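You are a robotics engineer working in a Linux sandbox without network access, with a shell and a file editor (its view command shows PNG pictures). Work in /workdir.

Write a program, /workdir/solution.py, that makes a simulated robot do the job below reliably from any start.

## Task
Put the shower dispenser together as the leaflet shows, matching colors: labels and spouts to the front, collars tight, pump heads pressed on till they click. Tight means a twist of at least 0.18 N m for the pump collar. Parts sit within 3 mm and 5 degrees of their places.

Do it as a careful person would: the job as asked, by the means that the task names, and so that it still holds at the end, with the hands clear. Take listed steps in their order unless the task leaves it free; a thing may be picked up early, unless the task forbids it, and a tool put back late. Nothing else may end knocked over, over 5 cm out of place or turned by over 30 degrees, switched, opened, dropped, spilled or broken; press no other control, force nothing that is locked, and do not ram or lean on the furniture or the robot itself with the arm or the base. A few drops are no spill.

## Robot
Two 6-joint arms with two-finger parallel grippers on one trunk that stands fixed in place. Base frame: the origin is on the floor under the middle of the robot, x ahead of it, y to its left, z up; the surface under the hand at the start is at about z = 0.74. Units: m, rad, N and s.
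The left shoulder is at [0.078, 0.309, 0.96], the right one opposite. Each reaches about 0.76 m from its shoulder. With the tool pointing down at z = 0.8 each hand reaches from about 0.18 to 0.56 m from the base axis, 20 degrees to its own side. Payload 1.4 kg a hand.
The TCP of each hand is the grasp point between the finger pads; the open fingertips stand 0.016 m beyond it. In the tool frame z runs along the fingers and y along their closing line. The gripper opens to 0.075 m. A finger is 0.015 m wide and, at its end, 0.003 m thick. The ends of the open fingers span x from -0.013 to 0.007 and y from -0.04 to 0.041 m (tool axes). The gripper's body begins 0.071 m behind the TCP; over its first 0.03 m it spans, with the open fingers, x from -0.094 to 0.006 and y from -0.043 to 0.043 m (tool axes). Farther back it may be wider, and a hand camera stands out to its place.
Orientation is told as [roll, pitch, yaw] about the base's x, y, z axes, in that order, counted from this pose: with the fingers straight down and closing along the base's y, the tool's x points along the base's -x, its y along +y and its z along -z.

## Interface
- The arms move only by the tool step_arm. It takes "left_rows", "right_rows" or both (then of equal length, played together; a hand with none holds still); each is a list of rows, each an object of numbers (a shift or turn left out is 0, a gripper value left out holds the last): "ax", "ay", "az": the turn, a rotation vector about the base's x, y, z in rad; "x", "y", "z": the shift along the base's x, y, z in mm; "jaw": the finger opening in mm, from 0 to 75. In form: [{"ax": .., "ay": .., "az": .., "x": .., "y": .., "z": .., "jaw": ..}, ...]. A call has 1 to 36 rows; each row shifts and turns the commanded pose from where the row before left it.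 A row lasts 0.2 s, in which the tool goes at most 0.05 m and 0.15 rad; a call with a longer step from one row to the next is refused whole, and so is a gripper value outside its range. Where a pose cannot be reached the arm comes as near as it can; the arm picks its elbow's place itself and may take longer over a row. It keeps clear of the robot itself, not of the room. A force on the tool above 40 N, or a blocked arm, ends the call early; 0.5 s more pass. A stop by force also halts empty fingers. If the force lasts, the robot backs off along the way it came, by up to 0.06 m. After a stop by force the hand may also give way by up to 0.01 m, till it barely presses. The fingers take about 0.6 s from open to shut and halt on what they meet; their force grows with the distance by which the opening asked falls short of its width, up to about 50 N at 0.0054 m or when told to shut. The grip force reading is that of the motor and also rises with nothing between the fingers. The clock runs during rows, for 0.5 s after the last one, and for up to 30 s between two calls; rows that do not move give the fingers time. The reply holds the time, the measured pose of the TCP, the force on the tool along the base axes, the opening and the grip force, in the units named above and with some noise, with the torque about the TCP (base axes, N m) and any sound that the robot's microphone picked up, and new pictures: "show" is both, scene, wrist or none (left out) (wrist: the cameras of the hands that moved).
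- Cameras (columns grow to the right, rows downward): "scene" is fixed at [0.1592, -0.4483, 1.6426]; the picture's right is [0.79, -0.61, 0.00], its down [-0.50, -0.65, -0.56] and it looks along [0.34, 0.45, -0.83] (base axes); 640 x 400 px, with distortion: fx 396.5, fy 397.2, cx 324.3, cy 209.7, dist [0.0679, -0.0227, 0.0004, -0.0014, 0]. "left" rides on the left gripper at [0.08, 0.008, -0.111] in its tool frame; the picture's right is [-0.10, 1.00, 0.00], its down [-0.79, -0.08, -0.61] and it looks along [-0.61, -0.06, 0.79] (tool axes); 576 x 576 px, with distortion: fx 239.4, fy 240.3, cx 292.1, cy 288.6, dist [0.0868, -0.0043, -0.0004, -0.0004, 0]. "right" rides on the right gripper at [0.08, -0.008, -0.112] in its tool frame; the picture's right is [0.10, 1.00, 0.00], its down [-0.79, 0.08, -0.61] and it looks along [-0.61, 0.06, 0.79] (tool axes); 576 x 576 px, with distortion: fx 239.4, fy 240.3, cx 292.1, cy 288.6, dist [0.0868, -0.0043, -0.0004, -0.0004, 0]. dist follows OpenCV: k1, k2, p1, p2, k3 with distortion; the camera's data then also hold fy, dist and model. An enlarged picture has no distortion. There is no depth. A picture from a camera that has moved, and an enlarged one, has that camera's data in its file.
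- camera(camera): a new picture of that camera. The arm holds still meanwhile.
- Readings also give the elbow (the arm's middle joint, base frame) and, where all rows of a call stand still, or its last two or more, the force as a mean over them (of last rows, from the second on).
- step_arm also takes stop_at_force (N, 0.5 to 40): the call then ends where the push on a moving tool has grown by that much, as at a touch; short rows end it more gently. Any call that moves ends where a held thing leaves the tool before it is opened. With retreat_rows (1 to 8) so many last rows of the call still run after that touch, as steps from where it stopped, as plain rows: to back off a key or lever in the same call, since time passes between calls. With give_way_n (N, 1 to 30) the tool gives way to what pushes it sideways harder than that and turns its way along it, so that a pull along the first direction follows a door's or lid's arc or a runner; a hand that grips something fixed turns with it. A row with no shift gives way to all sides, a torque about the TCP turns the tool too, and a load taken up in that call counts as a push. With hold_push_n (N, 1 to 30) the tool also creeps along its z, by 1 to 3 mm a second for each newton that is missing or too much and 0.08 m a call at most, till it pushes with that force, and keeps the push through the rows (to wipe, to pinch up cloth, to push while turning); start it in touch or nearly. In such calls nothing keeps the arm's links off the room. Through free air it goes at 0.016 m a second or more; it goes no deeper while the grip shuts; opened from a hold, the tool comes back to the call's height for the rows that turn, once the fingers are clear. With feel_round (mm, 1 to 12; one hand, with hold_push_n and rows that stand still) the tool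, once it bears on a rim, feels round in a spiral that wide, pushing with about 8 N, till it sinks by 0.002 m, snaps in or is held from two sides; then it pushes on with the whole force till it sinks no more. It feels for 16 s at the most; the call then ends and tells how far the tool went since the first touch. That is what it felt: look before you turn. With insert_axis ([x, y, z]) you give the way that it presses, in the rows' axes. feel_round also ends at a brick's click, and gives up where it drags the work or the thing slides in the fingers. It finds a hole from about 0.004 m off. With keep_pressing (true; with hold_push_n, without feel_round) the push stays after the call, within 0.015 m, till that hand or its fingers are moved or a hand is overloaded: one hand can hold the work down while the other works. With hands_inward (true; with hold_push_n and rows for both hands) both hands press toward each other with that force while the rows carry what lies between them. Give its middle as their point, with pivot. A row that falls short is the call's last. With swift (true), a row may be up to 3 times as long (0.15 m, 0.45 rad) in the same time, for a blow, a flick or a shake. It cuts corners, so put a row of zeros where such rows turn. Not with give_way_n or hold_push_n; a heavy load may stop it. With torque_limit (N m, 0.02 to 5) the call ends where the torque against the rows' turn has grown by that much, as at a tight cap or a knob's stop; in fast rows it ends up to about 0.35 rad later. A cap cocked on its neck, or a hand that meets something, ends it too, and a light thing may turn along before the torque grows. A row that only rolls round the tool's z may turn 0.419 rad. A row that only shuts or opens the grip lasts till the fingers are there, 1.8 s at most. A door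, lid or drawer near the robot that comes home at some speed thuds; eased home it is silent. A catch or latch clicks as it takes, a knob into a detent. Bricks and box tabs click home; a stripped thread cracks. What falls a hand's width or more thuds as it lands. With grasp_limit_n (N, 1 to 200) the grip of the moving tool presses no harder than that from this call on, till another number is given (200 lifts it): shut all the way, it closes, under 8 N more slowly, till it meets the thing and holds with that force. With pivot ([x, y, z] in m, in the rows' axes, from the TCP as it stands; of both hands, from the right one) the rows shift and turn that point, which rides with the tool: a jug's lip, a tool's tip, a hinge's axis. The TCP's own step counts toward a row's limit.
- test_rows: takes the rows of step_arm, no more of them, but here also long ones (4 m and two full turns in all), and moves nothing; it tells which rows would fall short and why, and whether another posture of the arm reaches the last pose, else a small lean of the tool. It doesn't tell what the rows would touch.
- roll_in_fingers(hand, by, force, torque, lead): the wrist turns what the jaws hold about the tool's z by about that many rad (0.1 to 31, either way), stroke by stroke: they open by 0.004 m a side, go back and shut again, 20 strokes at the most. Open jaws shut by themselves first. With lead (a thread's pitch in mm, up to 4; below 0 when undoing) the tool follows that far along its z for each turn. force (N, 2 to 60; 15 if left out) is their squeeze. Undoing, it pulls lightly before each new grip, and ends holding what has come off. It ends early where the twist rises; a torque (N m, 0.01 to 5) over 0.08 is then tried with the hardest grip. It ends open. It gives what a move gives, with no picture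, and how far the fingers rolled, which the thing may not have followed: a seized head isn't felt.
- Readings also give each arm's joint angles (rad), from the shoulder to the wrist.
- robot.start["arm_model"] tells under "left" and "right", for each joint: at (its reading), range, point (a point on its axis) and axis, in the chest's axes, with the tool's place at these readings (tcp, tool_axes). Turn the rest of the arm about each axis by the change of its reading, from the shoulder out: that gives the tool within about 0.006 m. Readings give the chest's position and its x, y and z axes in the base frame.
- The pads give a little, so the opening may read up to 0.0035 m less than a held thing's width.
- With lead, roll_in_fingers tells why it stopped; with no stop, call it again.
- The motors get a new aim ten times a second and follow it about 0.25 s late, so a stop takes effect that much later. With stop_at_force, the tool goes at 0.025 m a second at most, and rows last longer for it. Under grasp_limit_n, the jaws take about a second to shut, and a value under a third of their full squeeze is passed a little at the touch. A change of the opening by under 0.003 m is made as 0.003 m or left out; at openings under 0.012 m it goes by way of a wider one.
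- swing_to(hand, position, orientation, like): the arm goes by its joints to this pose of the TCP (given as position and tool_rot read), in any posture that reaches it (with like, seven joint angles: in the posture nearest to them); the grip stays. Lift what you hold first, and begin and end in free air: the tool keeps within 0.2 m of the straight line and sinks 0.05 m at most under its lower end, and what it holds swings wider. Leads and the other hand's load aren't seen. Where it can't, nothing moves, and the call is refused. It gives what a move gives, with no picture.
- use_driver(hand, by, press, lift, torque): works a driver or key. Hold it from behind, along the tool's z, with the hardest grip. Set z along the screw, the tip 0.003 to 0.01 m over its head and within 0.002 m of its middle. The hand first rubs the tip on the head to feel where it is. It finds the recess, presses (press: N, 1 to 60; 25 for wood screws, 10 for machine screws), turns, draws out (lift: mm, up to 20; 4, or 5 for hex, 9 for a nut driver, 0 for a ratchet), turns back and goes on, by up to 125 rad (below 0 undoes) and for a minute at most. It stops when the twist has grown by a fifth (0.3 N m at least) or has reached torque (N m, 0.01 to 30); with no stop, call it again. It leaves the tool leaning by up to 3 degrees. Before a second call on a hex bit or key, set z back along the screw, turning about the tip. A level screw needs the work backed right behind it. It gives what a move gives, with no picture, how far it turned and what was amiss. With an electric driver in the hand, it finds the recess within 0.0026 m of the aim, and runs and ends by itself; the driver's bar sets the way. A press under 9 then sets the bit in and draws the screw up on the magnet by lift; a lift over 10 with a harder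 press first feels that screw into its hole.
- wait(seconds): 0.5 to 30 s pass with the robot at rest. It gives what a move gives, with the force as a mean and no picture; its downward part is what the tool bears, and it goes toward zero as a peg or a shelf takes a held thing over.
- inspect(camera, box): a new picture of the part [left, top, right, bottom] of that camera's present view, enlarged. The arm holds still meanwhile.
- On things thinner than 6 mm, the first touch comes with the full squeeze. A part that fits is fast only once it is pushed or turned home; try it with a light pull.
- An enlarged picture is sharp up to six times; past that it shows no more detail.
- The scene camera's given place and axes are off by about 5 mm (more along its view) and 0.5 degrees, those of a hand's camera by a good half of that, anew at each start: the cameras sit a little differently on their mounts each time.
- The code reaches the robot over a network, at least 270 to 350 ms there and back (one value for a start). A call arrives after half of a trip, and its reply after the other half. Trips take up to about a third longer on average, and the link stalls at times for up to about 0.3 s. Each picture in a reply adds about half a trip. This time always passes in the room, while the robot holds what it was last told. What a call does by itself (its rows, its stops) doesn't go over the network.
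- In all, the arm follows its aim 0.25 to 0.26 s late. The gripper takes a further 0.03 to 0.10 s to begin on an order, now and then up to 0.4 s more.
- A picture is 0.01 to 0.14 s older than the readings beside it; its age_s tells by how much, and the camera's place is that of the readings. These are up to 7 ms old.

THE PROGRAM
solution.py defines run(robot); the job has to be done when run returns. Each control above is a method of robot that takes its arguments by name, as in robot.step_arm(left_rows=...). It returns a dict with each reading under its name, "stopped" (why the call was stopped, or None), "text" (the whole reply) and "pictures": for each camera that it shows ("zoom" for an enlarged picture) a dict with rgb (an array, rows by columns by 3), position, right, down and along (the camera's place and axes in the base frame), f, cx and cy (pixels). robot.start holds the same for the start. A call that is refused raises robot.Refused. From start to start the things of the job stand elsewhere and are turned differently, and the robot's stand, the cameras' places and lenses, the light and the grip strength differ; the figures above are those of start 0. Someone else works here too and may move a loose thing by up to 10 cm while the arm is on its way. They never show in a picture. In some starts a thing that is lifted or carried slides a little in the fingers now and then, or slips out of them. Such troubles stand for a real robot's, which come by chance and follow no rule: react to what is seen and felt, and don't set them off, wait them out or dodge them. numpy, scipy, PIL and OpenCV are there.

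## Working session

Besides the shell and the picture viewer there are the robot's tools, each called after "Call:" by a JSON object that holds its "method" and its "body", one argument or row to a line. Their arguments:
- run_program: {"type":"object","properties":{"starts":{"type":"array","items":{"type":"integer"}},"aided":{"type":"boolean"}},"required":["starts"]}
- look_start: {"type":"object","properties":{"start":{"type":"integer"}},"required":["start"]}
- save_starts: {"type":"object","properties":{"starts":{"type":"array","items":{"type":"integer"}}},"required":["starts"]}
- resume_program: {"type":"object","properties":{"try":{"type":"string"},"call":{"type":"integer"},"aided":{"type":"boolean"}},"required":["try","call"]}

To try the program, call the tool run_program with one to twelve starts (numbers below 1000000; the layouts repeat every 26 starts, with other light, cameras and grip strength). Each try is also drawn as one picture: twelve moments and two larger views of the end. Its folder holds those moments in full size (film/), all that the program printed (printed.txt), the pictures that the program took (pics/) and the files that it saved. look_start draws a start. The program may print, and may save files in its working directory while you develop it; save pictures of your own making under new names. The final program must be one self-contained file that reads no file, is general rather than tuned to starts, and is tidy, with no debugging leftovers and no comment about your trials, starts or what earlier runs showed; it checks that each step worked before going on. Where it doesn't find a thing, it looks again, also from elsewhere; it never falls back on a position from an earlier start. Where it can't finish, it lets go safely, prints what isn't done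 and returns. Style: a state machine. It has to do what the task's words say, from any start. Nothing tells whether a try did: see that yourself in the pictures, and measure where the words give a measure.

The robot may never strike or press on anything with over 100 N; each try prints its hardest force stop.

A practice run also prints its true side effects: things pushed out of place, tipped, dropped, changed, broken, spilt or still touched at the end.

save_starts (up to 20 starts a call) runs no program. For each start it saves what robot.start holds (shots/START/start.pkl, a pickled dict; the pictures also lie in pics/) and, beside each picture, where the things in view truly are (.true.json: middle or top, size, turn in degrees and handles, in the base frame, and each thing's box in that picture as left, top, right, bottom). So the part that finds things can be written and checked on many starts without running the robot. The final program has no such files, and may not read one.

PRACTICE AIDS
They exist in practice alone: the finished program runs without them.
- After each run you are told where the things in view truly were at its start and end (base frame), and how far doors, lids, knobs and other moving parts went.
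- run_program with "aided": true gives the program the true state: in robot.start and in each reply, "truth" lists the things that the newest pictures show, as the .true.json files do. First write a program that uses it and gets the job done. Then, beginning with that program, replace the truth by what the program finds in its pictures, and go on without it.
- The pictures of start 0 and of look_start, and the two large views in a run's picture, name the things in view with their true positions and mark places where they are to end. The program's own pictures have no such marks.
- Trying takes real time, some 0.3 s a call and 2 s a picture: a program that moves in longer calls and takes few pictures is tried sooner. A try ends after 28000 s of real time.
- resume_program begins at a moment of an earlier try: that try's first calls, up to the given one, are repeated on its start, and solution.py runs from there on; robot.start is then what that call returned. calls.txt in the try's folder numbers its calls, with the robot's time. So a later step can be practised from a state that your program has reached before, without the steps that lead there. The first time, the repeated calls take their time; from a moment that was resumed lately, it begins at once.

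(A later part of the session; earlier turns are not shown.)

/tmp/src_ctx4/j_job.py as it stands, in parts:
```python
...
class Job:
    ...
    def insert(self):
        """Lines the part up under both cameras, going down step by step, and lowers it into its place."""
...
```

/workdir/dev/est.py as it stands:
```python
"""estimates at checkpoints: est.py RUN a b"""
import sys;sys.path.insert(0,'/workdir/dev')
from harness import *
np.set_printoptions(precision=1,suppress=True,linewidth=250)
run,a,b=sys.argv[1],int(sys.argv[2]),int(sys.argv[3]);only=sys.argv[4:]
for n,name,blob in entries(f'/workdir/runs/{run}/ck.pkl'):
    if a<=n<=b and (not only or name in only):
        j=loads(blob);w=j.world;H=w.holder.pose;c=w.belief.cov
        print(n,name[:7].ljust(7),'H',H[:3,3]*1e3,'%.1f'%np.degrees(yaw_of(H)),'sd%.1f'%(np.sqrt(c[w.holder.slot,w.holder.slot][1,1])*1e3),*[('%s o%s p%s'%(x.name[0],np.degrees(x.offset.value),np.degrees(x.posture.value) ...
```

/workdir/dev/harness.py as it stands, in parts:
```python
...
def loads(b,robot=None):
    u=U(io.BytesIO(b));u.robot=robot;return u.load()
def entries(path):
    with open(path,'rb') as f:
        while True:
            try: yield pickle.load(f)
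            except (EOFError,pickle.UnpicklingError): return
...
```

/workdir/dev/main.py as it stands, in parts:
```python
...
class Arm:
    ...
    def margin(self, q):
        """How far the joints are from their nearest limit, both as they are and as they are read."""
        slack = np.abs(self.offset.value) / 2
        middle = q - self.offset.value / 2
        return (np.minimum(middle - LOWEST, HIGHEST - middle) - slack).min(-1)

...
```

Call:
{"method": "run_program", "body": {
  "starts": [53,54,163],
  "aided": true
}}

```text
start 53: the program ran to its end; ended at 711 s after 458 calls; force stops 0; side effects: sd collar is still touched; picture: runs/019_start53/film.png
truly, at the start (base frame, m): square shampoo bottle middle [0.462, 0.283, 0.812], turned -26.0 degrees; dip tube pump middle [0.608, -0.23, 0.831], turned -90.0 degrees; square conditioner bottle middle [0.566, 0.26, 0.812], turned 179.0 degrees; dip tube pump middle [0.608, -0.28, 0.831], turned -90.0 degrees; square body wash bottle middle [0.762, 0.257, 0.766], turned 85.0 degrees; dip tube pump middle [0.608, -0.33, 0.831], turned -90.0 degrees; bamboo neck yoke middle [0.403, -0.275, 0.763], turned -90.0 degrees; long drip trough middle [0.409, 0.008, 0.755], turned -73.0 degrees; pump collar middle [0.522, -0.222, 0.757], turned 148.0 degrees; teal pump head middle [0.382, 0.296, 0.759], turned -75.0 degrees; pump collar middle [0.503, -0.275, 0.757], turned -90.0 degrees; purple pump head middle [0.382, 0.151, 0.759], turned -110.0 degrees; pump collar middle [0.503, -0.34, 0.757], turned -90.0 degrees; orange pump head middle [0.42, 0.215, 0.759], turned 77.0 degrees; dispenser board middle [0.498, -0.02, 0.803], turned -90.0 degrees; bamboo dispenser holder middle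 [0.543, -0.02, 0.766], turned -90.0 degrees
truly, at the end (base frame, m): square shampoo bottle middle [0.537, 0.042, 0.821], turned -91.0 degrees; dip tube pump middle [0.538, 0.042, 0.849], turned -72.0 degrees; square conditioner bottle middle [0.537, -0.027, 0.822], turned -91.0 degrees; dip tube pump middle [0.539, -0.029, 0.851], turned -71.0 degrees; square body wash bottle middle [0.535, -0.093, 0.821], turned -91.0 degrees; dip tube pump middle [0.535, -0.093, 0.849], turned -72.0 degrees; bamboo neck yoke middle [0.538, -0.028, 0.866], turned -91.0 degrees; long drip trough middle [0.477, -0.024, 0.763], turned -91.0 degrees; pump collar middle [0.537, 0.042, 0.882], turned -180.0 degrees; teal pump head middle [0.382, 0.296, 0.759], turned -75.0 degrees; pump collar middle [0.539, -0.031, 0.889], turned -71.0 degrees; purple pump head middle [0.382, 0.151, 0.759], turned -110.0 degrees; pump collar middle [0.535, -0.094, 0.888], turned -70.0 degrees; orange pump head middle [0.42, 0.215, 0.759], turned 77.0 degrees; bamboo dispenser holder middle [0.51, -0.024, 0.766], turned -91.0 degrees; dispenser board middle [0.498, -0.02, 0.803], turned -90.0 degrees
132 carry the left arm was stopped: stopped in row 5 (left hand): the held thing left the tool; the commanded pose is now the measured one
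450 cinch out of the reach of the left arm
452 reach row 1 steps farther than a row can; nothing moved
453 reach row 1 steps farther than a row can; nothing moved
455 reach row 1 steps farther than a row can; nothing moved
456 reach row 1 steps farther than a row can; nothing moved
457 reach row 1 steps farther than a row can; nothing moved
458 reach row 1 steps farther than a row can; nothing moved

start 54: the program ran to its end; ended at 1226 s after 739 calls; force stops 0; side effects: none; picture: runs/019_start54/film.png
truly, at the start (base frame, m): square shampoo bottle middle [0.425, 0.417, 0.812], turned -150.0 degrees; dip tube pump middle [0.558, -0.08, 0.831], turned -90.0 degrees; square conditioner bottle middle [0.665, 0.451, 0.785], turned -89.0 degrees; dip tube pump middle [0.558, -0.13, 0.831], turned -90.0 degrees; square body wash bottle middle [0.513, 0.298, 0.812], turned 3.0 degrees; dip tube pump middle [0.558, -0.18, 0.831], turned -90.0 degrees; bamboo neck yoke middle [0.353, -0.125, 0.763], turned -90.0 degrees; long drip trough middle [0.333, 0.13, 0.755], turned -90.0 degrees; pump collar middle [0.453, -0.06, 0.757], turned -90.0 degrees; teal pump head middle [0.332, 0.446, 0.759], turned -75.0 degrees; pump collar middle [0.453, -0.125, 0.757], turned -90.0 degrees; purple pump head middle [0.332, 0.301, 0.759], turned -110.0 degrees; pump collar middle [0.435, -0.173, 0.757], turned -10.0 degrees; orange pump head middle [0.331, 0.375, 0.759], turned -90.0 degrees; dispenser board middle [0.448, 0.13, 0.803], turned -90.0 degrees; bamboo dispenser holder middle [0.492, 0.13, 0.766], turned -90.0 degrees
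truly, at the end (base frame, m): square shampoo bottle middle [0.509, 0.202, 0.82], turned -87.0 degrees; dip tube pump middle [0.509, 0.202, 0.849], turned -66.0 degrees; square conditioner bottle middle [0.513, 0.134, 0.82], turned -88.0 degrees; dip tube pump middle [0.513, 0.133, 0.849], turned -52.0 degrees; square body wash bottle middle [0.515, 0.066, 0.82], turned -88.0 degrees; dip tube pump middle [0.515, 0.066, 0.849], turned -67.0 degrees; bamboo neck yoke middle [0.512, 0.135, 0.864], turned -88.0 degrees; long drip trough middle [0.452, 0.131, 0.763], turned -87.0 degrees; pump collar middle [0.509, 0.202, 0.881], turned -35.0 degrees; teal pump head middle [0.492, 0.201, 0.92], turned -89.0 degrees; pump collar middle [0.513, 0.134, 0.881], turned -57.0 degrees; purple pump head middle [0.496, 0.133, 0.92], turned -89.0 degrees; pump collar middle [0.515, 0.066, 0.881], turned 17.0 degrees; orange pump head middle [0.499, 0.066, 0.92], turned -89.0 degrees; bamboo dispenser holder middle [0.487, 0.133, 0.766], turned -87.0 degrees; dispenser board middle [0.448, 0.13, 0.803], turned -90.0 degrees
80 verify the trough is not in its place
174 grasp the purple bottle is not between the fingers
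The dispenser is together.

start 163: the program ran to its end; ended at 980 s after 603 calls; force stops 0; side effects: none; picture: runs/019_start163/film.png
truly, at the start (base frame, m): square shampoo bottle middle [0.38, 0.159, 0.812], turned -104.0 degrees; dip tube pump middle [0.508, -0.23, 0.831], turned -90.0 degrees; square conditioner bottle middle [0.542, 0.267, 0.812], turned 58.0 degrees; dip tube pump middle [0.508, -0.28, 0.831], turned -90.0 degrees; square body wash bottle middle [0.538, 0.134, 0.812], turned -4.0 degrees; dip tube pump middle [0.508, -0.33, 0.831], turned -90.0 degrees; bamboo neck yoke middle [0.303, -0.275, 0.763], turned -90.0 degrees; long drip trough middle [0.258, 0.011, 0.755], turned 97.0 degrees; pump collar middle [0.396, -0.217, 0.757], turned -135.0 degrees; teal pump head middle [0.282, 0.296, 0.759], turned -75.0 degrees; pump collar middle [0.403, -0.275, 0.757], turned -90.0 degrees; purple pump head middle [0.282, 0.151, 0.759], turned -110.0 degrees; pump collar middle [0.403, -0.34, 0.757], turned -90.0 degrees; orange pump head middle [0.281, 0.225, 0.759], turned -90.0 degrees; dispenser board middle [0.398, -0.02, 0.803], turned -90.0 degrees; bamboo dispenser holder middle [0.443, -0.02, 0.766], turned -90.0 degrees
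truly, at the end (base frame, m): square shampoo bottle middle [0.47, 0.048, 0.82], turned -90.0 degrees; dip tube pump middle [0.469, 0.048, 0.849], turned -50.0 degrees; square conditioner bottle middle [0.469, -0.02, 0.82], turned -90.0 degrees; dip tube pump middle [0.468, -0.02, 0.849], turned -72.0 degrees; square body wash bottle middle [0.469, -0.087, 0.82], turned -91.0 degrees; dip tube pump middle [0.469, -0.087, 0.849], turned -77.0 degrees; bamboo neck yoke middle [0.469, -0.019, 0.864], turned -91.0 degrees; long drip trough middle [0.41, -0.019, 0.763], turned 90.0 degrees; pump collar middle [0.47, 0.048, 0.881], turned -129.0 degrees; teal pump head middle [0.452, 0.049, 0.92], turned -91.0 degrees; pump collar middle [0.469, -0.02, 0.881], turned -83.0 degrees; purple pump head middle [0.452, -0.019, 0.92], turned -92.0 degrees; pump collar middle [0.469, -0.087, 0.881], turned -81.0 degrees; orange pump head middle [0.452, -0.086, 0.92], turned -92.0 degrees
124 grasp the purple bottle is not in the hand as it should be
The dispenser is together.
```

View /workdir/runs/019_start54/film.png

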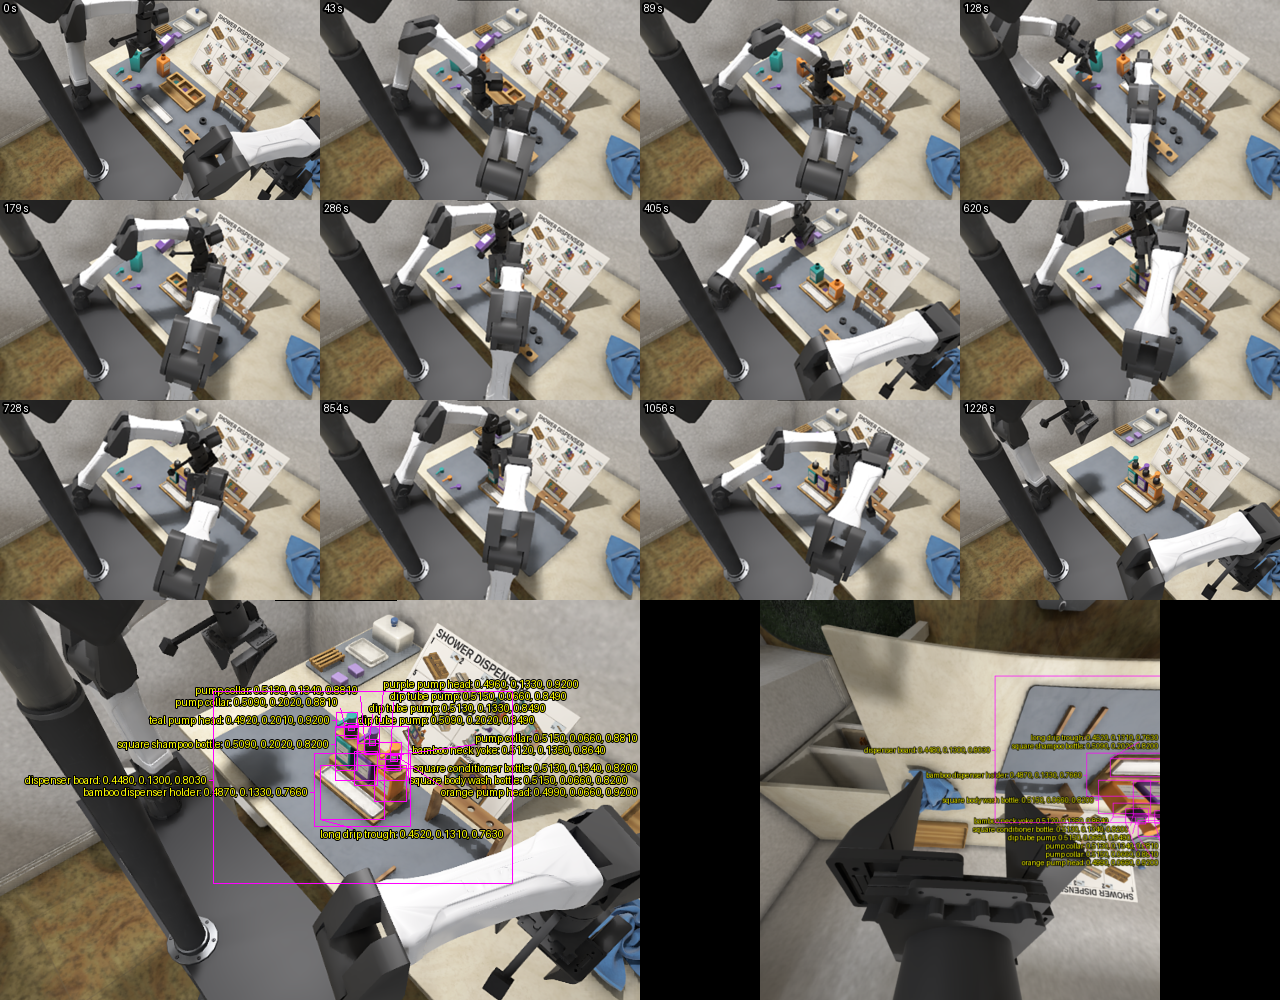

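```bash
cd /workdir && grep -E "==|TROUBLE|DONE" runs/019_start53/log.txt | grep -vE "choose|release|lower" | cut -c1-150 | awk '{printf "%s\n",$0}' | sed -n '1,200p' | sed 's/ cpu.*//' | awk 'NR>12' | cut -c1-110
```

```text
56 76 == slide holder right lean 24 head -1 STAGE
60 82 == verify holder right lean 25 head -1 STAGE
61 82 DONE holder [ 8.9 -2.6  1.1] [ 0.1 -0.2 -0.8] ([0.51, -0.026, 0.766], -91.0, 0)
61 82 == approach purple bottle left lean 60 head -40 
64 82 == grasp purple bottle left lean 52 head -72 
72 97 == carry purple bottle left lean 52 head -73 
73 107 == align purple bottle left lean 52 head 17 
88 123 == enter purple bottle left lean 52 head 20 
96 133 == verify purple bottle left lean 52 head 18 
98 133 DONE purple bottle [ 0.8 -0.  -1.5] [ 0.1 -0.2  0.1] ([0.536, -0.027, 0.82], -91.0, 0)
98 133 == approach teal bottle left lean 51 head 18 
102 133 == grasp teal bottle left lean 30 head 23 
108 148 == carry teal bottle left lean 29 head 24 
109 156 == align teal bottle left lean 30 head -40 
112 156 == enter teal bottle left lean 29 head -41 
117 167 == verify teal bottle left lean 28 head -40 
119 167 DONE teal bottle [-0.3 -0.6 -0.9] [-0.1  0.   0.9] ([0.536, 0.043, 0.82], -90.0, 0)
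119 167 == approach orange bottle left lean 28 head -40 STAGE
121 167 == grasp orange bottle left lean 51 head -5 STAGE
131 187 == carry orange bottle left lean 51 head -7 STAGE
132 196 TROUBLE the left arm was stopped: stopped in row 5 (left hand): the held thing left the tool; the comm
132 196 == recover orange bottle left lean 47 head -17 STAGE
137 198 == approach orange bottle left lean 36 head -20 STAGE
139 198 == grasp orange bottle left lean 36 head -9 STAGE
148 218 == carry orange bottle left lean 35 head -9 STAGE
149 229 == put_down orange bottle left lean 44 head -79 STAGE
153 234 == verify orange bottle left lean 44 head -78 STAGE
154 234 == approach orange bottle left lean 44 head -78 
157 234 == approach orange bottle left lean 61 head -79 STAGE
159 234 == grasp orange bottle left lean 13 head -79 STAGE
166 254 == carry orange bottle left lean 12 head -78 STAGE
167 266 == put_down orange bottle left lean 81 head -49 STAGE
171 272 == verify orange bottle left lean 82 head -51 STAGE
172 272 == approach orange bottle right lean 54 head 50 
175 272 == grasp orange bottle right lean 23 head 120 
181 283 == carry orange bottle right lean 23 head 121 
182 292 == align orange bottle right lean 22 head -0 
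192 303 == enter orange bottle right lean 22 head -0 
197 310 == verify orange bottle right lean 22 head -1 
199 310 DONE orange bottle [-2.   0.7  0.4] [-0.1  0.5  0.1] ([0.534, -0.091, 0.82], -90.0, 0)
199 310 == approach yoke right lean 23 head -1 
202 310 == grasp yoke right lean 36 head 90 
212 330 == carry yoke right lean 37 head 90 
213 338 == align yoke right lean 37 head 88 
224 351 == enter yoke right lean 37 head 89 
228 357 == verify yoke right lean 37 head 89 
230 357 DONE yoke [-0.4 -0.1 -1.2] [-0.1 -0.1  0.2] ([0.535, -0.025, 0.864], -90.0, 0)
230 357 == approach pump 1 right lean 37 head 89 
233 357 == grasp pump 1 right lean 48 head 10 
240 371 == carry pump 1 right lean 48 head 9 
241 379 == align pump 1 right lean 47 head 29 
247 385 == enter pump 1 right lean 47 head 30 
251 393 == verify pump 1 right lean 48 head 29 
253 393 DONE pump 1 [0.3 0.8 0.5] [-0.1  0.   0. ] ([0.537, 0.045, 0.849], -71.0, 0)
253 393 == approach pump 2 right lean 49 head 29 
255 393 == grasp pump 2 right lean 42 head 10 
262 404 == carry pump 2 right lean 42 head 9 
263 412 == align pump 2 right lean 41 head 28 
268 414 == enter pump 2 right lean 40 head 29 
272 424 == verify pump 2 right lean 41 head 29 
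274 424 DONE pump 2 [-0.3 -0.   1.5] [ 0.1  0.1 -0. ] ([0.534, -0.024, 0.849], -70.0, 0)
274 424 == approach pump 3 right lean 41 head 28 
278 424 == grasp pump 3 right lean 37 head -0 
284 440 == carry pump 3 right lean 37 head -0 
285 447 == align pump 3 right lean 36 head 19 
290 450 == enter pump 3 right lean 35 head 18 
295 460 == verify pump 3 right lean 37 head 18 
297 460 DONE pump 3 [0.2 0.7 1. ] [-0.4  0.2  0. ] ([0.535, -0.09, 0.849], -72.0, 0)
297 460 == approach collar 1 right lean 37 head 18 
300 460 == grasp collar 1 right lean 36 head -10 
307 473 == carry collar 1 right lean 38 head -10 
308 480 == align collar 1 right lean 37 head 30 
314 486 == enter collar 1 right lean 37 head 30 
316 489 == align collar 1 right lean 36 head 30 
322 491 == enter collar 1 right lean 37 head 30 
326 500 == verify collar 1 right lean 36 head 31 
328 500 DONE collar 1 [-0.2  0.8  0.9] [-0.3 -0.2 -0. ] ([0.536, 0.044, 0.887], -171.0, 0)
328 500 == approach collar 3 right lean 36 head 31 
330 500 == grasp collar 3 right lean 30 head 11 
336 510 == carry collar 3 right lean 31 head 10 
337 517 == align collar 3 right lean 30 head 31 
343 523 == enter collar 3 right lean 29 head 31 
345 526 == align collar 3 right lean 28 head 30 
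351 531 == enter collar 3 right lean 30 head 30 
355 538 == verify collar 3 right lean 30 head 30 
357 538 DONE collar 3 [ 0.5 -0.4  0.5] [ 0.2 -0.3  0. ] ([0.535, -0.023, 0.887], -70.0, 0)
357 538 == approach collar 2 right lean 31 head 30 
361 538 == grasp collar 2 right lean 24 head -1 
369 556 == carry collar 2 right lean 24 head -0 
370 562 == align collar 2 right lean 24 head 20 
376 569 == enter collar 2 right lean 23 head 20 
377 571 == align collar 2 right lean 22 head 19 
383 576 == enter collar 2 right lean 24 head 20 
387 583 == verify collar 2 right lean 25 head 21 
389 583 DONE collar 2 [0.7 0.6 0.3] [-0.4  0.1  0. ] ([0.534, -0.091, 0.887], -69.0, 0)
389 583 == reach collar 1 right lean 25 head 22 
394 595 == screw collar 1 left lean 45 head 32 
400 608 == screw collar 1 left lean 45 head 32 
407 624 == screw collar 1 left lean 45 head 32 
414 638 == screw collar 1 left lean 45 head 32 
421 653 == screw collar 1 left lean 45 head 32 
430 671 == screw collar 1 left lean 44 head 32 
437 685 == screw collar 1 left lean 44 head 32 
445 698 == cinch collar 1 left lean 41 head 27 
450 704 TROUBLE out of the reach of the left arm
450 704 == recover collar 1 left lean 42 head 17 
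450 704 == reach collar 3 left lean 42 head 17 
452 706 TROUBLE row 1 steps farther than a row can; nothing moved
452 706 == recover collar 3 right lean 53 head 60 
452 706 == reach collar 2 right lean 53 head 60 
453 706 TROUBLE row 1 steps farther than a row can; nothing moved
453 706 == recover collar 2 right lean 53 head 60 
453 706 == reach collar 1 right lean 53 head 60 
455 708 TROUBLE row 1 steps farther than a row can; nothing moved
455 708 == recover collar 1 left lean 43 head 15 
455 708 == reach collar 3 left lean 43 head 15 
456 708 TROUBLE row 1 steps farther than a row can; nothing moved
456 708 == recover collar 3 right lean 61 head 50 
456 708 == reach collar 2 right lean 61 head 50 
457 708 TROUBLE row 1 steps farther than a row can; nothing moved
457 708 == recover collar 2 right lean 61 head 50 
457 708 == reach collar 1 right lean 61 head 50 
458 708 TROUBLE row 1 steps farther than a row can; nothing moved
```

```bash
cd /workdir && python3 dev/tr.py 019_start53 436 460 collar conditioner holder | cut -c1-220; python3 dev/est.py 019_start53 380 460 screw cinch recover | cut -c1-250; cat > /tmp/t12.py <<'E'
import sys;sys.path.insert(0,'/workdir/dev')
from harness import *
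for n,name,blob in entries('/workdir/runs/019_start53/ck.pkl'):
    if 437<=n<=456 and name in('screw','cinch','recover'):
        j=loads(blob)
        print(n,name,[(a.name,np.degrees(a.command).round(),np.degrees(a.link).round(),np.degrees(a.margin(a.q)).round(1),a.jaw,a.adrift) for a in j.world.arms])
E
python3 /tmp/t12.py
```

```text
436 step l t681 n1 p[541, 47, 879] F[2, -1, 1] Tz-0.03 w42.8 g0 | condit (536, -25, 820) y-91 t0 | pumpcol (536, 43, 881) y-176 t0 | pumpcol (536, -25, 887) y-71 t0 | pumpcol (535, -93, 887) y-69 t0 | bambhol (510, -24, 
437 step l t685 n17 p[540, 45, 881] F[-4, 3, 0] Tz-0.04 w42.8 g1 | condit (536, -26, 821) y-91 t1 | pumpcol (538, 36, 883) y-176 t4 | pumpcol (536, -27, 888) y-71 t1 | pumpcol (535, -95, 888) y-69 t1
438 insp r | pumpcol (538, 37, 883) y-176 t3
439 step l t688 n3 p[543, 36, 884] F[5, -4, 1] Tz-0.03 w42.8 g0 | condit (536, -25, 820) y-91 t0 | pumpcol (541, 39, 883) y-176 t3 | pumpcol (536, -25, 887) y-71 t0 | pumpcol (535, -93, 887) y-69 t0
440 step l t689 n5 p[549, 35, 887] F[2, -3, 0] Tz0.02 w42.8 g0
441 step l t691 n1 p[549, 36, 888] F[2, -1, 1] Tz0.01 w31.7 g14 | condit (536, -26, 821) y-91 t1 | pumpcol (544, 37, 884) y-176 t5 | pumpcol (536, -27, 888) y-71 t1 | pumpcol (535, -95, 888) y-69 t1
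442 step l t693 n5 p[567, 31, 917] F[-3, 2, 8] Tz0.16 w31.3 g10 | condit (536, -25, 820) y-91 t0 | pumpcol (536, 43, 881) y178 t0 | pumpcol (536, -25, 887) y-71 t0 | pumpcol (535, -93, 887) y-69 t0
443 step l t694 n3 p[552, 44, 895] F[-6, 4, -4] Tz0.00 w31.3 g11 | condit (538, -26, 827) y-91 t4 | pumpcol (549, 39, 901) y-179 t6 | pumpcol (542, -28, 894) y-71 t4 | pumpcol (540, -96, 891) y-69 t3
444 step l t696 n1 p[550, 45, 894] F[1, -1, 0] Tz0.00 w43.0 g0 | condit (535, -25, 820) y-90 t0 | pumpcol (537, 44, 881) y-180 t0 | pumpcol (535, -25, 887) y-70 t0 | pumpcol (535, -93, 887) y-69 t0
445 step l t698 n5 p[542, 43, 877] F[0, 0, 0] Tz-0.06 w43.0 g0 | condit (536, -26, 821) y-91 t2 | pumpcol (537, 36, 883) y-180 t4 | pumpcol (536, -28, 888) y-71 t2 | pumpcol (535, -96, 888) y-69 t1
446 insp r | pumpcol (535, -96, 888) y-69 t2
447 step l t700 n6 p[551, 30, 903] F[5, -3, 3] Tz-0.04 w43.0 g1 | condit (536, -25, 820) y-91 t0 | pumpcol (532, 40, 883) y-180 t3 | pumpcol (536, -25, 887) y-71 t0 | pumpcol (535, -93, 887) y-69 t0
448 step l t702 n3 p[544, 30, 890] F[1, -2, 0] Tz0.04 w43.0 g0 | condit (536, -25, 821) y-91 t0 | pumpcol (537, 39, 882) y-180 t2
449 step l t703 n16 p[547, 28, 905] F[4, -2, 3] Tz-0.01 w42.8 g0 | condit (536, -25, 820) y-91 t0 | pumpcol (533, 44, 882) y-180 t2
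450 step l t704 n7 p[544, 27, 905] F[3, -1, 3] Tz0.01 w43.0 g0 | pumpcol (532, 44, 882) y-180 t3
451 step l t706 n17 p[543, 33, 906] F[-2, 3, 3] Tz0.07 w75.0 g0 | condit (535, -25, 820) y-90 t0 | pumpcol (537, 43, 881) y-180 t0 | pumpcol (535, -25, 887) y-70 t0 | pumpcol (535, -92, 887) y-70 t0
454 step r t708 n3 p[387, -134, 1012] F[5, 1, 2] Tz0.05 w75.0 g0 | condit (536, -26, 821) y-91 t0 | pumpcol (536, -26, 887) y-71 t0 | pumpcol (535, -93, 887) y-70 t0
394 screw   H [528.8 -30.3 747. ] -1.3 sd3.9 l o[-0.1 -0.1  0.1 -4.2 -1.   0.7] p[-0.2  0.1  0.1 -0.7 -0.1 -0.2] r o[-0.2  0.2  0.1  1.9  1.5  3.8] p[-0.2  0.1 -0.2  0.2  0.1  0.1]
400 screw   H [528.9 -30.3 747. ] -1.3 sd3.9 l o[-0.1 -0.1  0.1 -4.2 -1.   0.7] p[-0.  0.  0. -0. -0. -0.] r o[-0.3  0.2  0.1  1.9  1.5  3.8] p[-0.2  0.1 -0.2  0.2  0.   0.1]
407 screw   H [529.7 -34.3 747. ] -0.6 sd3.8 l o[-0.2 -0.1  0.1 -4.2 -1.   0.7] p[-0.  0.  0. -0. -0. -0.] r o[-0.3  0.2  0.1  1.9  1.5  3.8] p[-0.2  0.  -0.2  0.3 -0.   0.1]
414 screw   H [531.  -33.1 747. ] -0.4 sd4.0 l o[-0.1 -0.1  0.1 -4.2 -1.   0.7] p[-0.  0.  0. -0. -0. -0.] r o[-0.3  0.2  0.1  1.8  1.5  3.8] p[-0.2  0.  -0.2  0.3 -0.1  0.1]
421 screw   H [533.3 -30.4 747. ] -1.1 sd3.8 l o[-0.1 -0.1  0.1 -4.2 -1.   0.7] p[-0.  0.  0. -0. -0. -0.] r o[-0.3  0.2  0.1  1.8  1.5  3.8] p[-0.2  0.1 -0.2  0.2 -0.1  0.2]
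430 screw   H [532.8 -31.1 747. ] -1.3 sd3.8 l o[-0.1 -0.1  0.1 -4.2 -1.   0.7] p[-0.  0.  0. -0. -0. -0.] r o[-0.3  0.2  0.1  1.8  1.5  3.8] p[-0.2  0.1 -0.2  0.2 -0.1  0.2]
437 screw   H [533.8 -33.  747. ] -1.2 sd3.8 l o[-0.1 -0.1  0.1 -4.2 -1.   0.7] p[-0.  0.  0. -0. -0. -0.] r o[-0.3  0.2  0.1  1.8  1.5  3.8] p[-0.2  0.1 -0.2  0.2 -0.2  0.2]
445 cinch   H [536.8 -36.4 747. ] -1.5 sd4.2 l o[-0.1 -0.1  0.1 -4.2 -1.   0.7] p[-0.  0.  0. -0. -0. -0.] r o[-0.3  0.2  0.1  1.8  1.5  3.8] p[-0.   0.1 -0.1 -0.1 -0.7  0.7]
450 recover H [535.1 -36.2 747. ] -2.0 sd4.2 l o[-0.1 -0.1  0.1 -4.2 -1.   0.7] p[-0.  0.  0. -0. -0. -0.] r o[-0.3  0.2  0.1  1.8  1.5  3.8] p[-0.   0.1 -0.1 -0.  -0.7  0.6]
452 recover H [535.1 -36.2 747. ] -2.0 sd4.2 l o[-0.1 -0.1  0.1 -4.2 -1.   0.7] p[-0.  0.  0. -0. -0. -0.] r o[-0.3  0.2  0.1  1.8  1.5  3.8] p[-0.   0.1 -0.1 -0.  -0.7  0.6]
453 recover H [535.1 -36.2 747. ] -2.0 sd4.2 l o[-0.1 -0.1  0.1 -4.2 -1.   0.7] p[-0.  0.  0. -0. -0. -0.] r o[-0.3  0.2  0.1  1.8  1.5  3.8] p[-0.   0.1 -0.1 -0.  -0.7  0.6]
455 recover H [535.1 -36.2 747. ] -2.0 sd4.2 l o[-0.1 -0.1  0.1 -4.2 -1.   0.7] p[-0.  0.  0. -0. -0. -0.] r o[-0.3  0.2  0.1  1.8  1.5  3.8] p[-0.   0.1 -0.1 -0.  -0.5  0.5]
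456 recover H [535.1 -36.2 747. ] -2.0 sd4.2 l o[-0.1 -0.1  0.1 -4.2 -1.   0.7] p[-0.  0.  0. -0. -0. -0.] r o[-0.3  0.2  0.1  1.8  1.5  3.8] p[-0.   0.1 -0.1 -0.  -0.5  0.5]
457 recover H [535.1 -36.2 747. ] -2.0 sd4.2 l o[-0.1 -0.1  0.1 -4.2 -1.   0.7] p[-0.  0.  0. -0. -0. -0.] r o[-0.3  0.2  0.1  1.8  1.5  3.8] p[-0.   0.1 -0.1 -0.  -0.5  0.5]
437 screw [('left', array([-37.,  62.,  36.,  66.,  43.,  62.]), array([-37.,  63.,  35.,  69.,  42.,  61.]), np.float64(9.8), np.float64(0.043), False), ('right', array([ 14.,  -3., 104.,  34.,  34.,  28.]), array([ 14.,  -2., 104.,  34.,  34.,  28.]), np.float64(51.7), 0.075, False)]
445 cinch [('left', array([-37.,  66.,  30.,  70.,  43.,  62.]), array([-36.,  72.,  18.,  77.,  39.,  54.]), np.float64(-7.0), np.float64(0.043), False), ('right', array([ 14.,  -3., 104.,  34.,  34.,  28.]), array([ 14.,  -2., 104.,  34.,  34.,  28.]), np.float64(52.0), 0.075, False)]
450 recover [('left', array([-37.,  63.,  32.,  68.,  43.,  62.]), array([-38.,  70.,  17.,  75.,  37.,  43.]), np.float64(-8.2), np.float64(0.043), False), ('right', array([ 14.,  -3., 104.,  34.,  34.,  28.]), array([ 14.,  -2., 104.,  34.,  34.,  28.]), np.float64(51.9), 0.075, False)]
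452 recover [('left', array([-15., -11., 127.,  12., -29., -19.]), array([-37.,  69.,  17.,  75.,  38.,  41.]), np.float64(-7.9), 0.075, False), ('right', array([ 14.,  -3., 104.,  34.,  34.,  28.]), array([ 14.,  -2., 104.,  34.,  34.,  28.]), np.float64(51.9), 0.075, False)]
453 recover [('left', array([-15., -11., 127.,  12., -29., -19.]), array([-37.,  69.,  17.,  75.,  38.,  41.]), np.float64(-7.9), 0.075, False), ('right', array([ 14.,  -3., 104.,  34.,  34.,  28.]), array([ 14.,  -2., 104.,  34.,  34.,  28.]), np.float64(51.9), 0.075, False)]
455 recover [('left', array([-15., -11., 127.,  12., -29., -19.]), array([-37.,  69.,  14.,  77.,  38.,  41.]), np.float64(-11.6), np.float64(0.045), False), ('right', array([ 15., -17., 132.,   8.,  29.,  14.]), array([ 16., -17., 131.,   8.,  29.,  14.]), np.float64(29.7), 0.075, False)]
456 recover [('left', array([-15., -11., 127.,  12., -29., -19.]), array([-37.,  69.,  14.,  77.,  38.,  41.]), np.float64(-11.6), 0.075, False), ('right', array([ 15., -17., 132.,   8.,  29.,  14.]), array([ 16., -17., 131.,   8.,  29.,  14.]), np.float64(29.7), 0.075, False)]
```

```bash
cd /workdir && cat > dev/txt.py <<'E'
"""reply texts beyond the readings: txt.py RUN a b"""
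import sys;sys.path.insert(0,'/workdir/dev')
from harness import *
for run in sys.argv[1].split(','):
  for n,name,kw,r,_ in entries(f'/workdir/runs/{run}/rec.pkl'):
    if int(sys.argv[2])<=n<=int(sys.argv[3]) and name not in('inspect','camera','start'):
        ex=[l for l in r['text'].split('\n') if not l.startswith(('left','right','chest','time_s'))]
        h='left' if 'left_rows' in kw else 'right'
        if len(sys.argv)>4 or ex: print(run,n,name,h,len(kw.get(h+'_rows',[])),np.degrees(r[h+'_joint angles']).round() if len(sys.argv)>4 else '',' '.join(ex)[:400])
E
python3 dev/txt.py 019_start53 428 456 1; python3 dev/txt.py 019_start53,019_start54,019_start163 0 2000 | grep -v "019_start53 4[3-5]" | cut -c1-260 | awk '{k=$6" "$7" "$8; if(c[k]++<4) print}'
```

```text
019_start53 428 step_arm left 1 [ 19.  61.   0.  40.  64.  50. -61.] 
019_start53 429 step_arm left 1 [ 19.  61.   0.  39.  65.  50. -61.] 
019_start53 430 step_arm left 17 [ 37.  61.   0.  39.  66. 132.  61.] 
019_start53 432 step_arm left 1 [ 37.  62.   0.  36.  66. 132.  61.] 
019_start53 433 step_arm left 1 [ 37.  62.   0.  37.  66. 133.  61.] 
019_start53 434 step_arm left 17 [ 19.  63.   0.  39.  67.  50. -61.] 
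019_start53 435 step_arm left 2 [ 19.  61.   0.  39.  65.  50. -60.] 
019_start53 436 step_arm left 1 [ 19.  61.   0.  38.  66.  50. -60.] 
019_start53 437 step_arm left 17 [ 37.  63.   0.  35.  68. 132.  61.] 
019_start53 439 step_arm left 3 [ 37.  66.   0.  29.  71. 133.  62.] 
019_start53 440 step_arm left 5 [ 37.  66.   0.  28.  70. 133.  62.] 
019_start53 441 step_arm left 1 [ 37.  66.   0.  28.  70. 134.  62.] 
019_start53 442 step_arm left 5 [ 34.  42.   0.  72.  24. 117.  27.] 
019_start53 443 step_arm left 3 [ 34.  42.   0.  74.  26. 118.  26.] 
019_start53 444 step_arm left 1 [ 34.  42.   0.  75.  27. 118.  26.] 
019_start53 445 step_arm left 5 [ 36.  72.   0.  17.  78. 129.  54.] 
019_start53 447 step_arm left 6 [ 37.  65.   0.  27.  69. 131.  55.] 
019_start53 448 step_arm left 3 [ 37.  69.   0.  20.  74. 129.  50.] 
019_start53 449 step_arm left 16 [ 37.  69.   0.  19.  73. 129.  47.] 
019_start53 450 step_arm left 7 [ 37.  69.   0.  18.  74. 128.  43.] 
019_start53 451 step_arm left 17 [ 37.  69.   0.  19.  75. 127.  40.] 
019_start53 454 step_arm right 3 [ 16. -17.   0. 131.   8.  61. -14.] 
019_start53 132 step_arm left 18  stopped in row 5 (left hand): the held thing left the tool; the commanded pose is now the measured one
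019_start54 659 step_arm left 1  heard: snap
019_start54 688 step_arm left 1  heard: snap
019_start54 724 step_arm left 1  heard: snap
019_start163 526 step_arm right 1  heard: snap
```

```bash
cd /workdir && python3 - <<'E'
import sys;sys.path.insert(0,'/workdir/dev')
from harness import *
t=0
for n,name,kw,r,_ in entries('/workdir/runs/019_start53/rec.pkl'):
    if n in(437,439,440,441,442,443,444,445,447,448,449,451):
        rows=kw['left_rows'];print(n,len(rows),'dt %.2f'%(r['time_s']-t),'sum',np.sum([[x[k] for k in 'xyz'] for x in rows],0),np.degrees(np.sum([[x[k] for k in ('ax','ay','az')] for x in rows],0)),[k for k in r if not k.startswith(('right','chest'))][8:], r['left_position'],r['left_tool_rot'])
    if n in (440,449): print(r['text'])
    t=r.get('time_s',t)
E
```

```text
437 17 dt 4.20 sum [  7.56 -12.58  19.33] [  5.77 -11.23 119.01] ['left_grasp_force', 'left_joint angles', 'left_elbow', "left joints allow a turn about the tool's z of", 'truth', 'pictures', 'real', 'cpu'] [0.5404, 0.045, 0.8813] [0.161, -0.756, 0.449]
439 3 dt 2.10 sum [ 1.81 -7.43 -0.4 ] [-0.53  0.12 -0.16] ['left_grasp_force', 'left_joint angles', 'left_elbow', "left joints allow a turn about the tool's z of", 'truth', 'pictures', 'real', 'cpu'] [0.5434, 0.036, 0.8841] [0.138, -0.767, 0.464]
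440 5 dt 1.80 sum [7.65 0.72 5.09] [ 0.11 -2.07  0.36] ['left_gripper_width', 'left_grasp_force', 'left_joint angles', 'left_elbow', "left joints allow a turn about the tool's z of", 'truth', 'pictures', 'real', 'cpu'] [0.5492, 0.0346, 0.887] [0.11, -0.787, 0.487]
time_s: 689.3
left_position: [0.5492, 0.0346, 0.887]
left_tool_rot: [0.11, -0.787, 0.487]
left_contact_force: [1.7, -2.8, 0.2]
left_mean force: [1.11, -1.19, 0.3]
left_torque: [-0.04, 0.1, 0.02]
left_gripper_width: 0.0428
left_grasp_force: 0.1
left_joint angles: [0.653, 1.157, 0.0, 0.494, 1.22, 2.327, 1.077]
left_elbow: [0.268, 0.1411, 1.0659]
right_position: [0.4191, -0.131, 1.0467]
right_tool_rot: [0.049, -0.937, 0.956]
right_contact_force: [0.8, 0.6, -0.2]
right_mean force: [0.76, 0.07, 0.37]
right_torque: [-0.04, 0.03, -0.03]
right_gripper_width: 0.075
right_grasp_force: 0.0
right_joint angles: [0.246, -0.042, 0.0, 1.813, 0.595, 0.976, -0.485]
right_elbow: [0.069, -0.2983, 1.224]
left joints allow a turn about the tool's z of: [0.0, -0.873]
chest position: [0.0001, -0.0, 0.9599]
chest axes: [[1.0, 0.0, 0.0], [0.0, 1.0, 0.0], [0.0, 0.0, 1.0]]
441 1 dt 1.80 sum [0. 0. 0.] [ 0. -0. -0.] ['left_gripper_width', 'left_grasp_force', 'left_joint angles', 'left_elbow', "left joints allow a turn about the tool's z of", 'truth', 'pictures', 'real', 'cpu'] [0.5488, 0.0358, 0.8878] [0.121, -0.792, 0.48]
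442 5 dt 1.90 sum [-18.39  13.3  -27.96] [ -2.16   8.83 -30.85] ['left_grasp_force', 'left_joint angles', 'left_elbow', "left joints allow a turn about the tool's z of", 'truth', 'pictures', 'real', 'cpu'] [0.567, 0.0309, 0.9173] [-0.01, -0.853, 0.077]
443 3 dt 1.40 sum [ 32.33 -14.33  52.08] [ -4.68 -10.99   2.47] ['left_grasp_force', 'left_joint angles', 'left_elbow', "left joints allow a turn about the tool's z of", 'truth', 'pictures', 'real', 'cpu'] [0.5518, 0.0435, 0.8947] [0.085, -0.785, 0.002]
444 1 dt 1.60 sum [0. 0. 0.] [-0. -0. -0.] ['left_gripper_width', 'left_grasp_force', 'left_joint angles', 'left_elbow', 'left hand out of reach, approached as far as the arm can', "left joints allow a turn about the tool's z of", 'truth', 'pictures', 'real', 'cpu'] [0.5501, 0.0454, 0.8936] [0.098, -0.78, -0.011]
445 5 dt 1.80 sum [-20.58   3.   -28.61] [ 5.27  4.29 28.5 ] ['left_grasp_force', 'left_joint angles', 'left_elbow', 'left hand out of reach, approached as far as the arm can', "left joints allow a turn about the tool's z of", 'truth', 'pictures', 'real', 'cpu'] [0.5418, 0.0427, 0.8771] [0.235, -0.684, 0.312]
447 6 dt 2.70 sum [ -3.49 -10.26   9.8 ] [-1.41 -1.17 -0.82] ['left_grasp_force', 'left_joint angles', 'left_elbow', "left joints allow a turn about the tool's z of", 'truth', 'pictures', 'real', 'cpu'] [0.5506, 0.0299, 0.9027] [0.136, -0.765, 0.372]
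448 3 dt 1.20 sum [ 7.65  7.23 -0.42] [-0.55 -0.53  1.08] ['left_grasp_force', 'left_joint angles', 'left_elbow', 'left hand out of reach, approached as far as the arm can', "left joints allow a turn about the tool's z of", 'truth', 'pictures', 'real', 'cpu'] [0.5439, 0.03, 0.8905] [0.227, -0.705, 0.244]
449 16 dt 1.20 sum [-14.84  13.07 -22.09] [ 5.44  5.95 -0.74] ['left_grasp_force', 'left_joint angles', 'left_elbow', 'left hand out of reach, approached as far as the arm can', "left joints allow a turn about the tool's z of", 'truth', 'pictures', 'real', 'cpu'] [0.547, 0.0276, 0.9046] [0.229, -0.71, 0.192]
time_s: 702.9
left_position: [0.547, 0.0276, 0.9046]
left_tool_rot: [0.229, -0.71, 0.192]
left_contact_force: [3.5, -2.3, 3.1]
left_torque: [0.08, 0.04, -0.01]
left_gripper_width: 0.0428
left_grasp_force: 0.1
left_joint angles: [0.653, 1.199, 0.0, 0.33, 1.281, 2.246, 0.812]
left_elbow: [0.2709, 0.1389, 1.056]
left hand out of reach, approached as far as the arm can: row 2 (row 2: the arm can't take that pose from this posture; short by 0.009 m and 0.105 rad)
right_position: [0.4191, -0.131, 1.047]
right_tool_rot: [0.047, -0.937, 0.958]
right_contact_force: [0.6, -0.1, -0.8]
right_torque: [-0.01, 0.06, -0.06]
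right_gripper_width: 0.075
right_grasp_force: 0.0
right_joint angles: [0.246, -0.042, 0.0, 1.813, 0.593, 0.974, -0.485]
right_elbow: [0.069, -0.2983, 1.224]
left joints allow a turn about the tool's z of: [0.0, -1.222]
chest position: [0.0001, -0.0, 0.9599]
chest axes: [[1.0, 0.0, 0.0], [0.0, 1.0, 0.0], [0.0, 0.0, 1.0]]
451 17 dt 1.90 sum [-149.34  101.42  100.18] [-22.58  -8.47 -78.64] ['left_grasp_force', 'left_joint angles', 'left_elbow', 'left hand out of reach, approached as far as the arm can', "left joints allow a turn about the tool's z of", 'truth', 'pictures', 'real', 'cpu'] [0.5426, 0.0327, 0.9065] [0.302, -0.66, 0.061]
```

```bash
cd /workdir && python3 ov.py 019_start53 423 431 438 446 s=.8 p=1; python3 dev/tr.py 019_start53 420 437 collar shampoo | cut -c1-150
```

```text
420 step l t648 n1 p[542, 48, 877] F[-3, 0, 2] Tz0.00 w43.0 g0 | shampo (537, 43, 820) y-91 t0 | pumpcol (537, 43, 883) y66 t0 | pumpcol (535, -24, 88
421 step l t653 n18 p[542, 45, 883] F[6, -6, 1] Tz-0.05 w43.0 g0 | shampo (537, 41, 822) y-91 t3 | pumpcol (537, 37, 885) y67 t3 | pumpcol (535, -26, 
422 insp r | shampo (537, 43, 821) y-91 t1 | pumpcol (537, 43, 884) y67 t1 | pumpcol (535, -24, 887) y-71 t0 | pumpcol (534, -92, 887) y-69 t0
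423 step l t655 n4 p[544, 41, 883] F[2, -3, 0] Tz0.01 w43.0 g0
424 step l t656 n4 p[542, 41, 884] F[4, -4, 1] Tz0.01 w43.0 g0 | shampo (537, 44, 820) y-91 t0 | pumpcol (537, 44, 883) y67 t0
425 step l t658 n5 p[545, 45, 888] F[2, -3, 0] Tz-0.06 w43.0 g0
426 step l t660 n1 p[545, 46, 890] F[2, -1, 0] Tz0.04 w30.9 g13 | shampo (537, 43, 824) y-91 t1 | pumpcol (538, 42, 887) y67 t1
427 step l t664 n17 p[534, 52, 865] F[0, 0, 2] Tz0.06 w30.9 g12 | shampo (538, 43, 821) y-91 t1 | pumpcol (539, 42, 883) y-56 t1
428 step l t665 n1 p[544, 47, 880] F[5, -1, 6] Tz0.02 w30.7 g13 | shampo (537, 43, 821) y-91 t1 | pumpcol (538, 43, 883) y-56 t1
429 step l t666 n1 p[542, 47, 878] F[3, 0, 3] Tz0.00 w42.8 g0 | shampo (536, 43, 820) y-91 t0 | pumpcol (536, 43, 882) y-56 t0
430 step l t671 n17 p[540, 45, 883] F[-4, 4, -1] Tz-0.03 w42.8 g0 | shampo (537, 41, 822) y-91 t3 | pumpcol (537, 38, 883) y-55 t3 | pumpcol (535, -25
431 insp r | shampo (537, 42, 821) y-91 t2 | pumpcol (537, 39, 883) y-55 t2 | pumpcol (535, -25, 887) y-70 t0 | pumpcol (535, -93, 887) y-69 t0
432 step l t672 n1 p[543, 39, 889] F[2, -1, 1] Tz-0.02 w42.8 g0 | shampo (537, 43, 821) y-91 t1 | pumpcol (537, 43, 883) y-55 t1
433 step l t675 n1 p[544, 40, 889] F[-2, 3, 0] Tz0.03 w31.5 g12 | shampo (538, 41, 822) y-91 t3 | pumpcol (541, 39, 884) y-56 t3 | pumpcol (536, -25, 
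434 step l t679 n17 p[535, 51, 866] F[-6, 2, 1] Tz0.12 w30.9 g10 | pumpcol (541, 38, 883) y-176 t3
435 step l t680 n2 p[544, 46, 882] F[4, -1, 5] Tz0.05 w30.9 g10 | shampo (537, 41, 822) y-91 t2 | pumpcol (538, 39, 882) y-176 t3
436 step l t681 n1 p[541, 47, 879] F[2, -1, 1] Tz-0.03 w42.8 g0 | shampo (536, 43, 820) y-91 t0 | pumpcol (536, 43, 881) y-176 t0
437 step l t685 n17 p[540, 45, 881] F[-4, 3, 0] Tz-0.04 w42.8 g1 | shampo (538, 40, 822) y-91 t4 | pumpcol (538, 36, 883) y-176 t4 | pumpcol (536, -27
```

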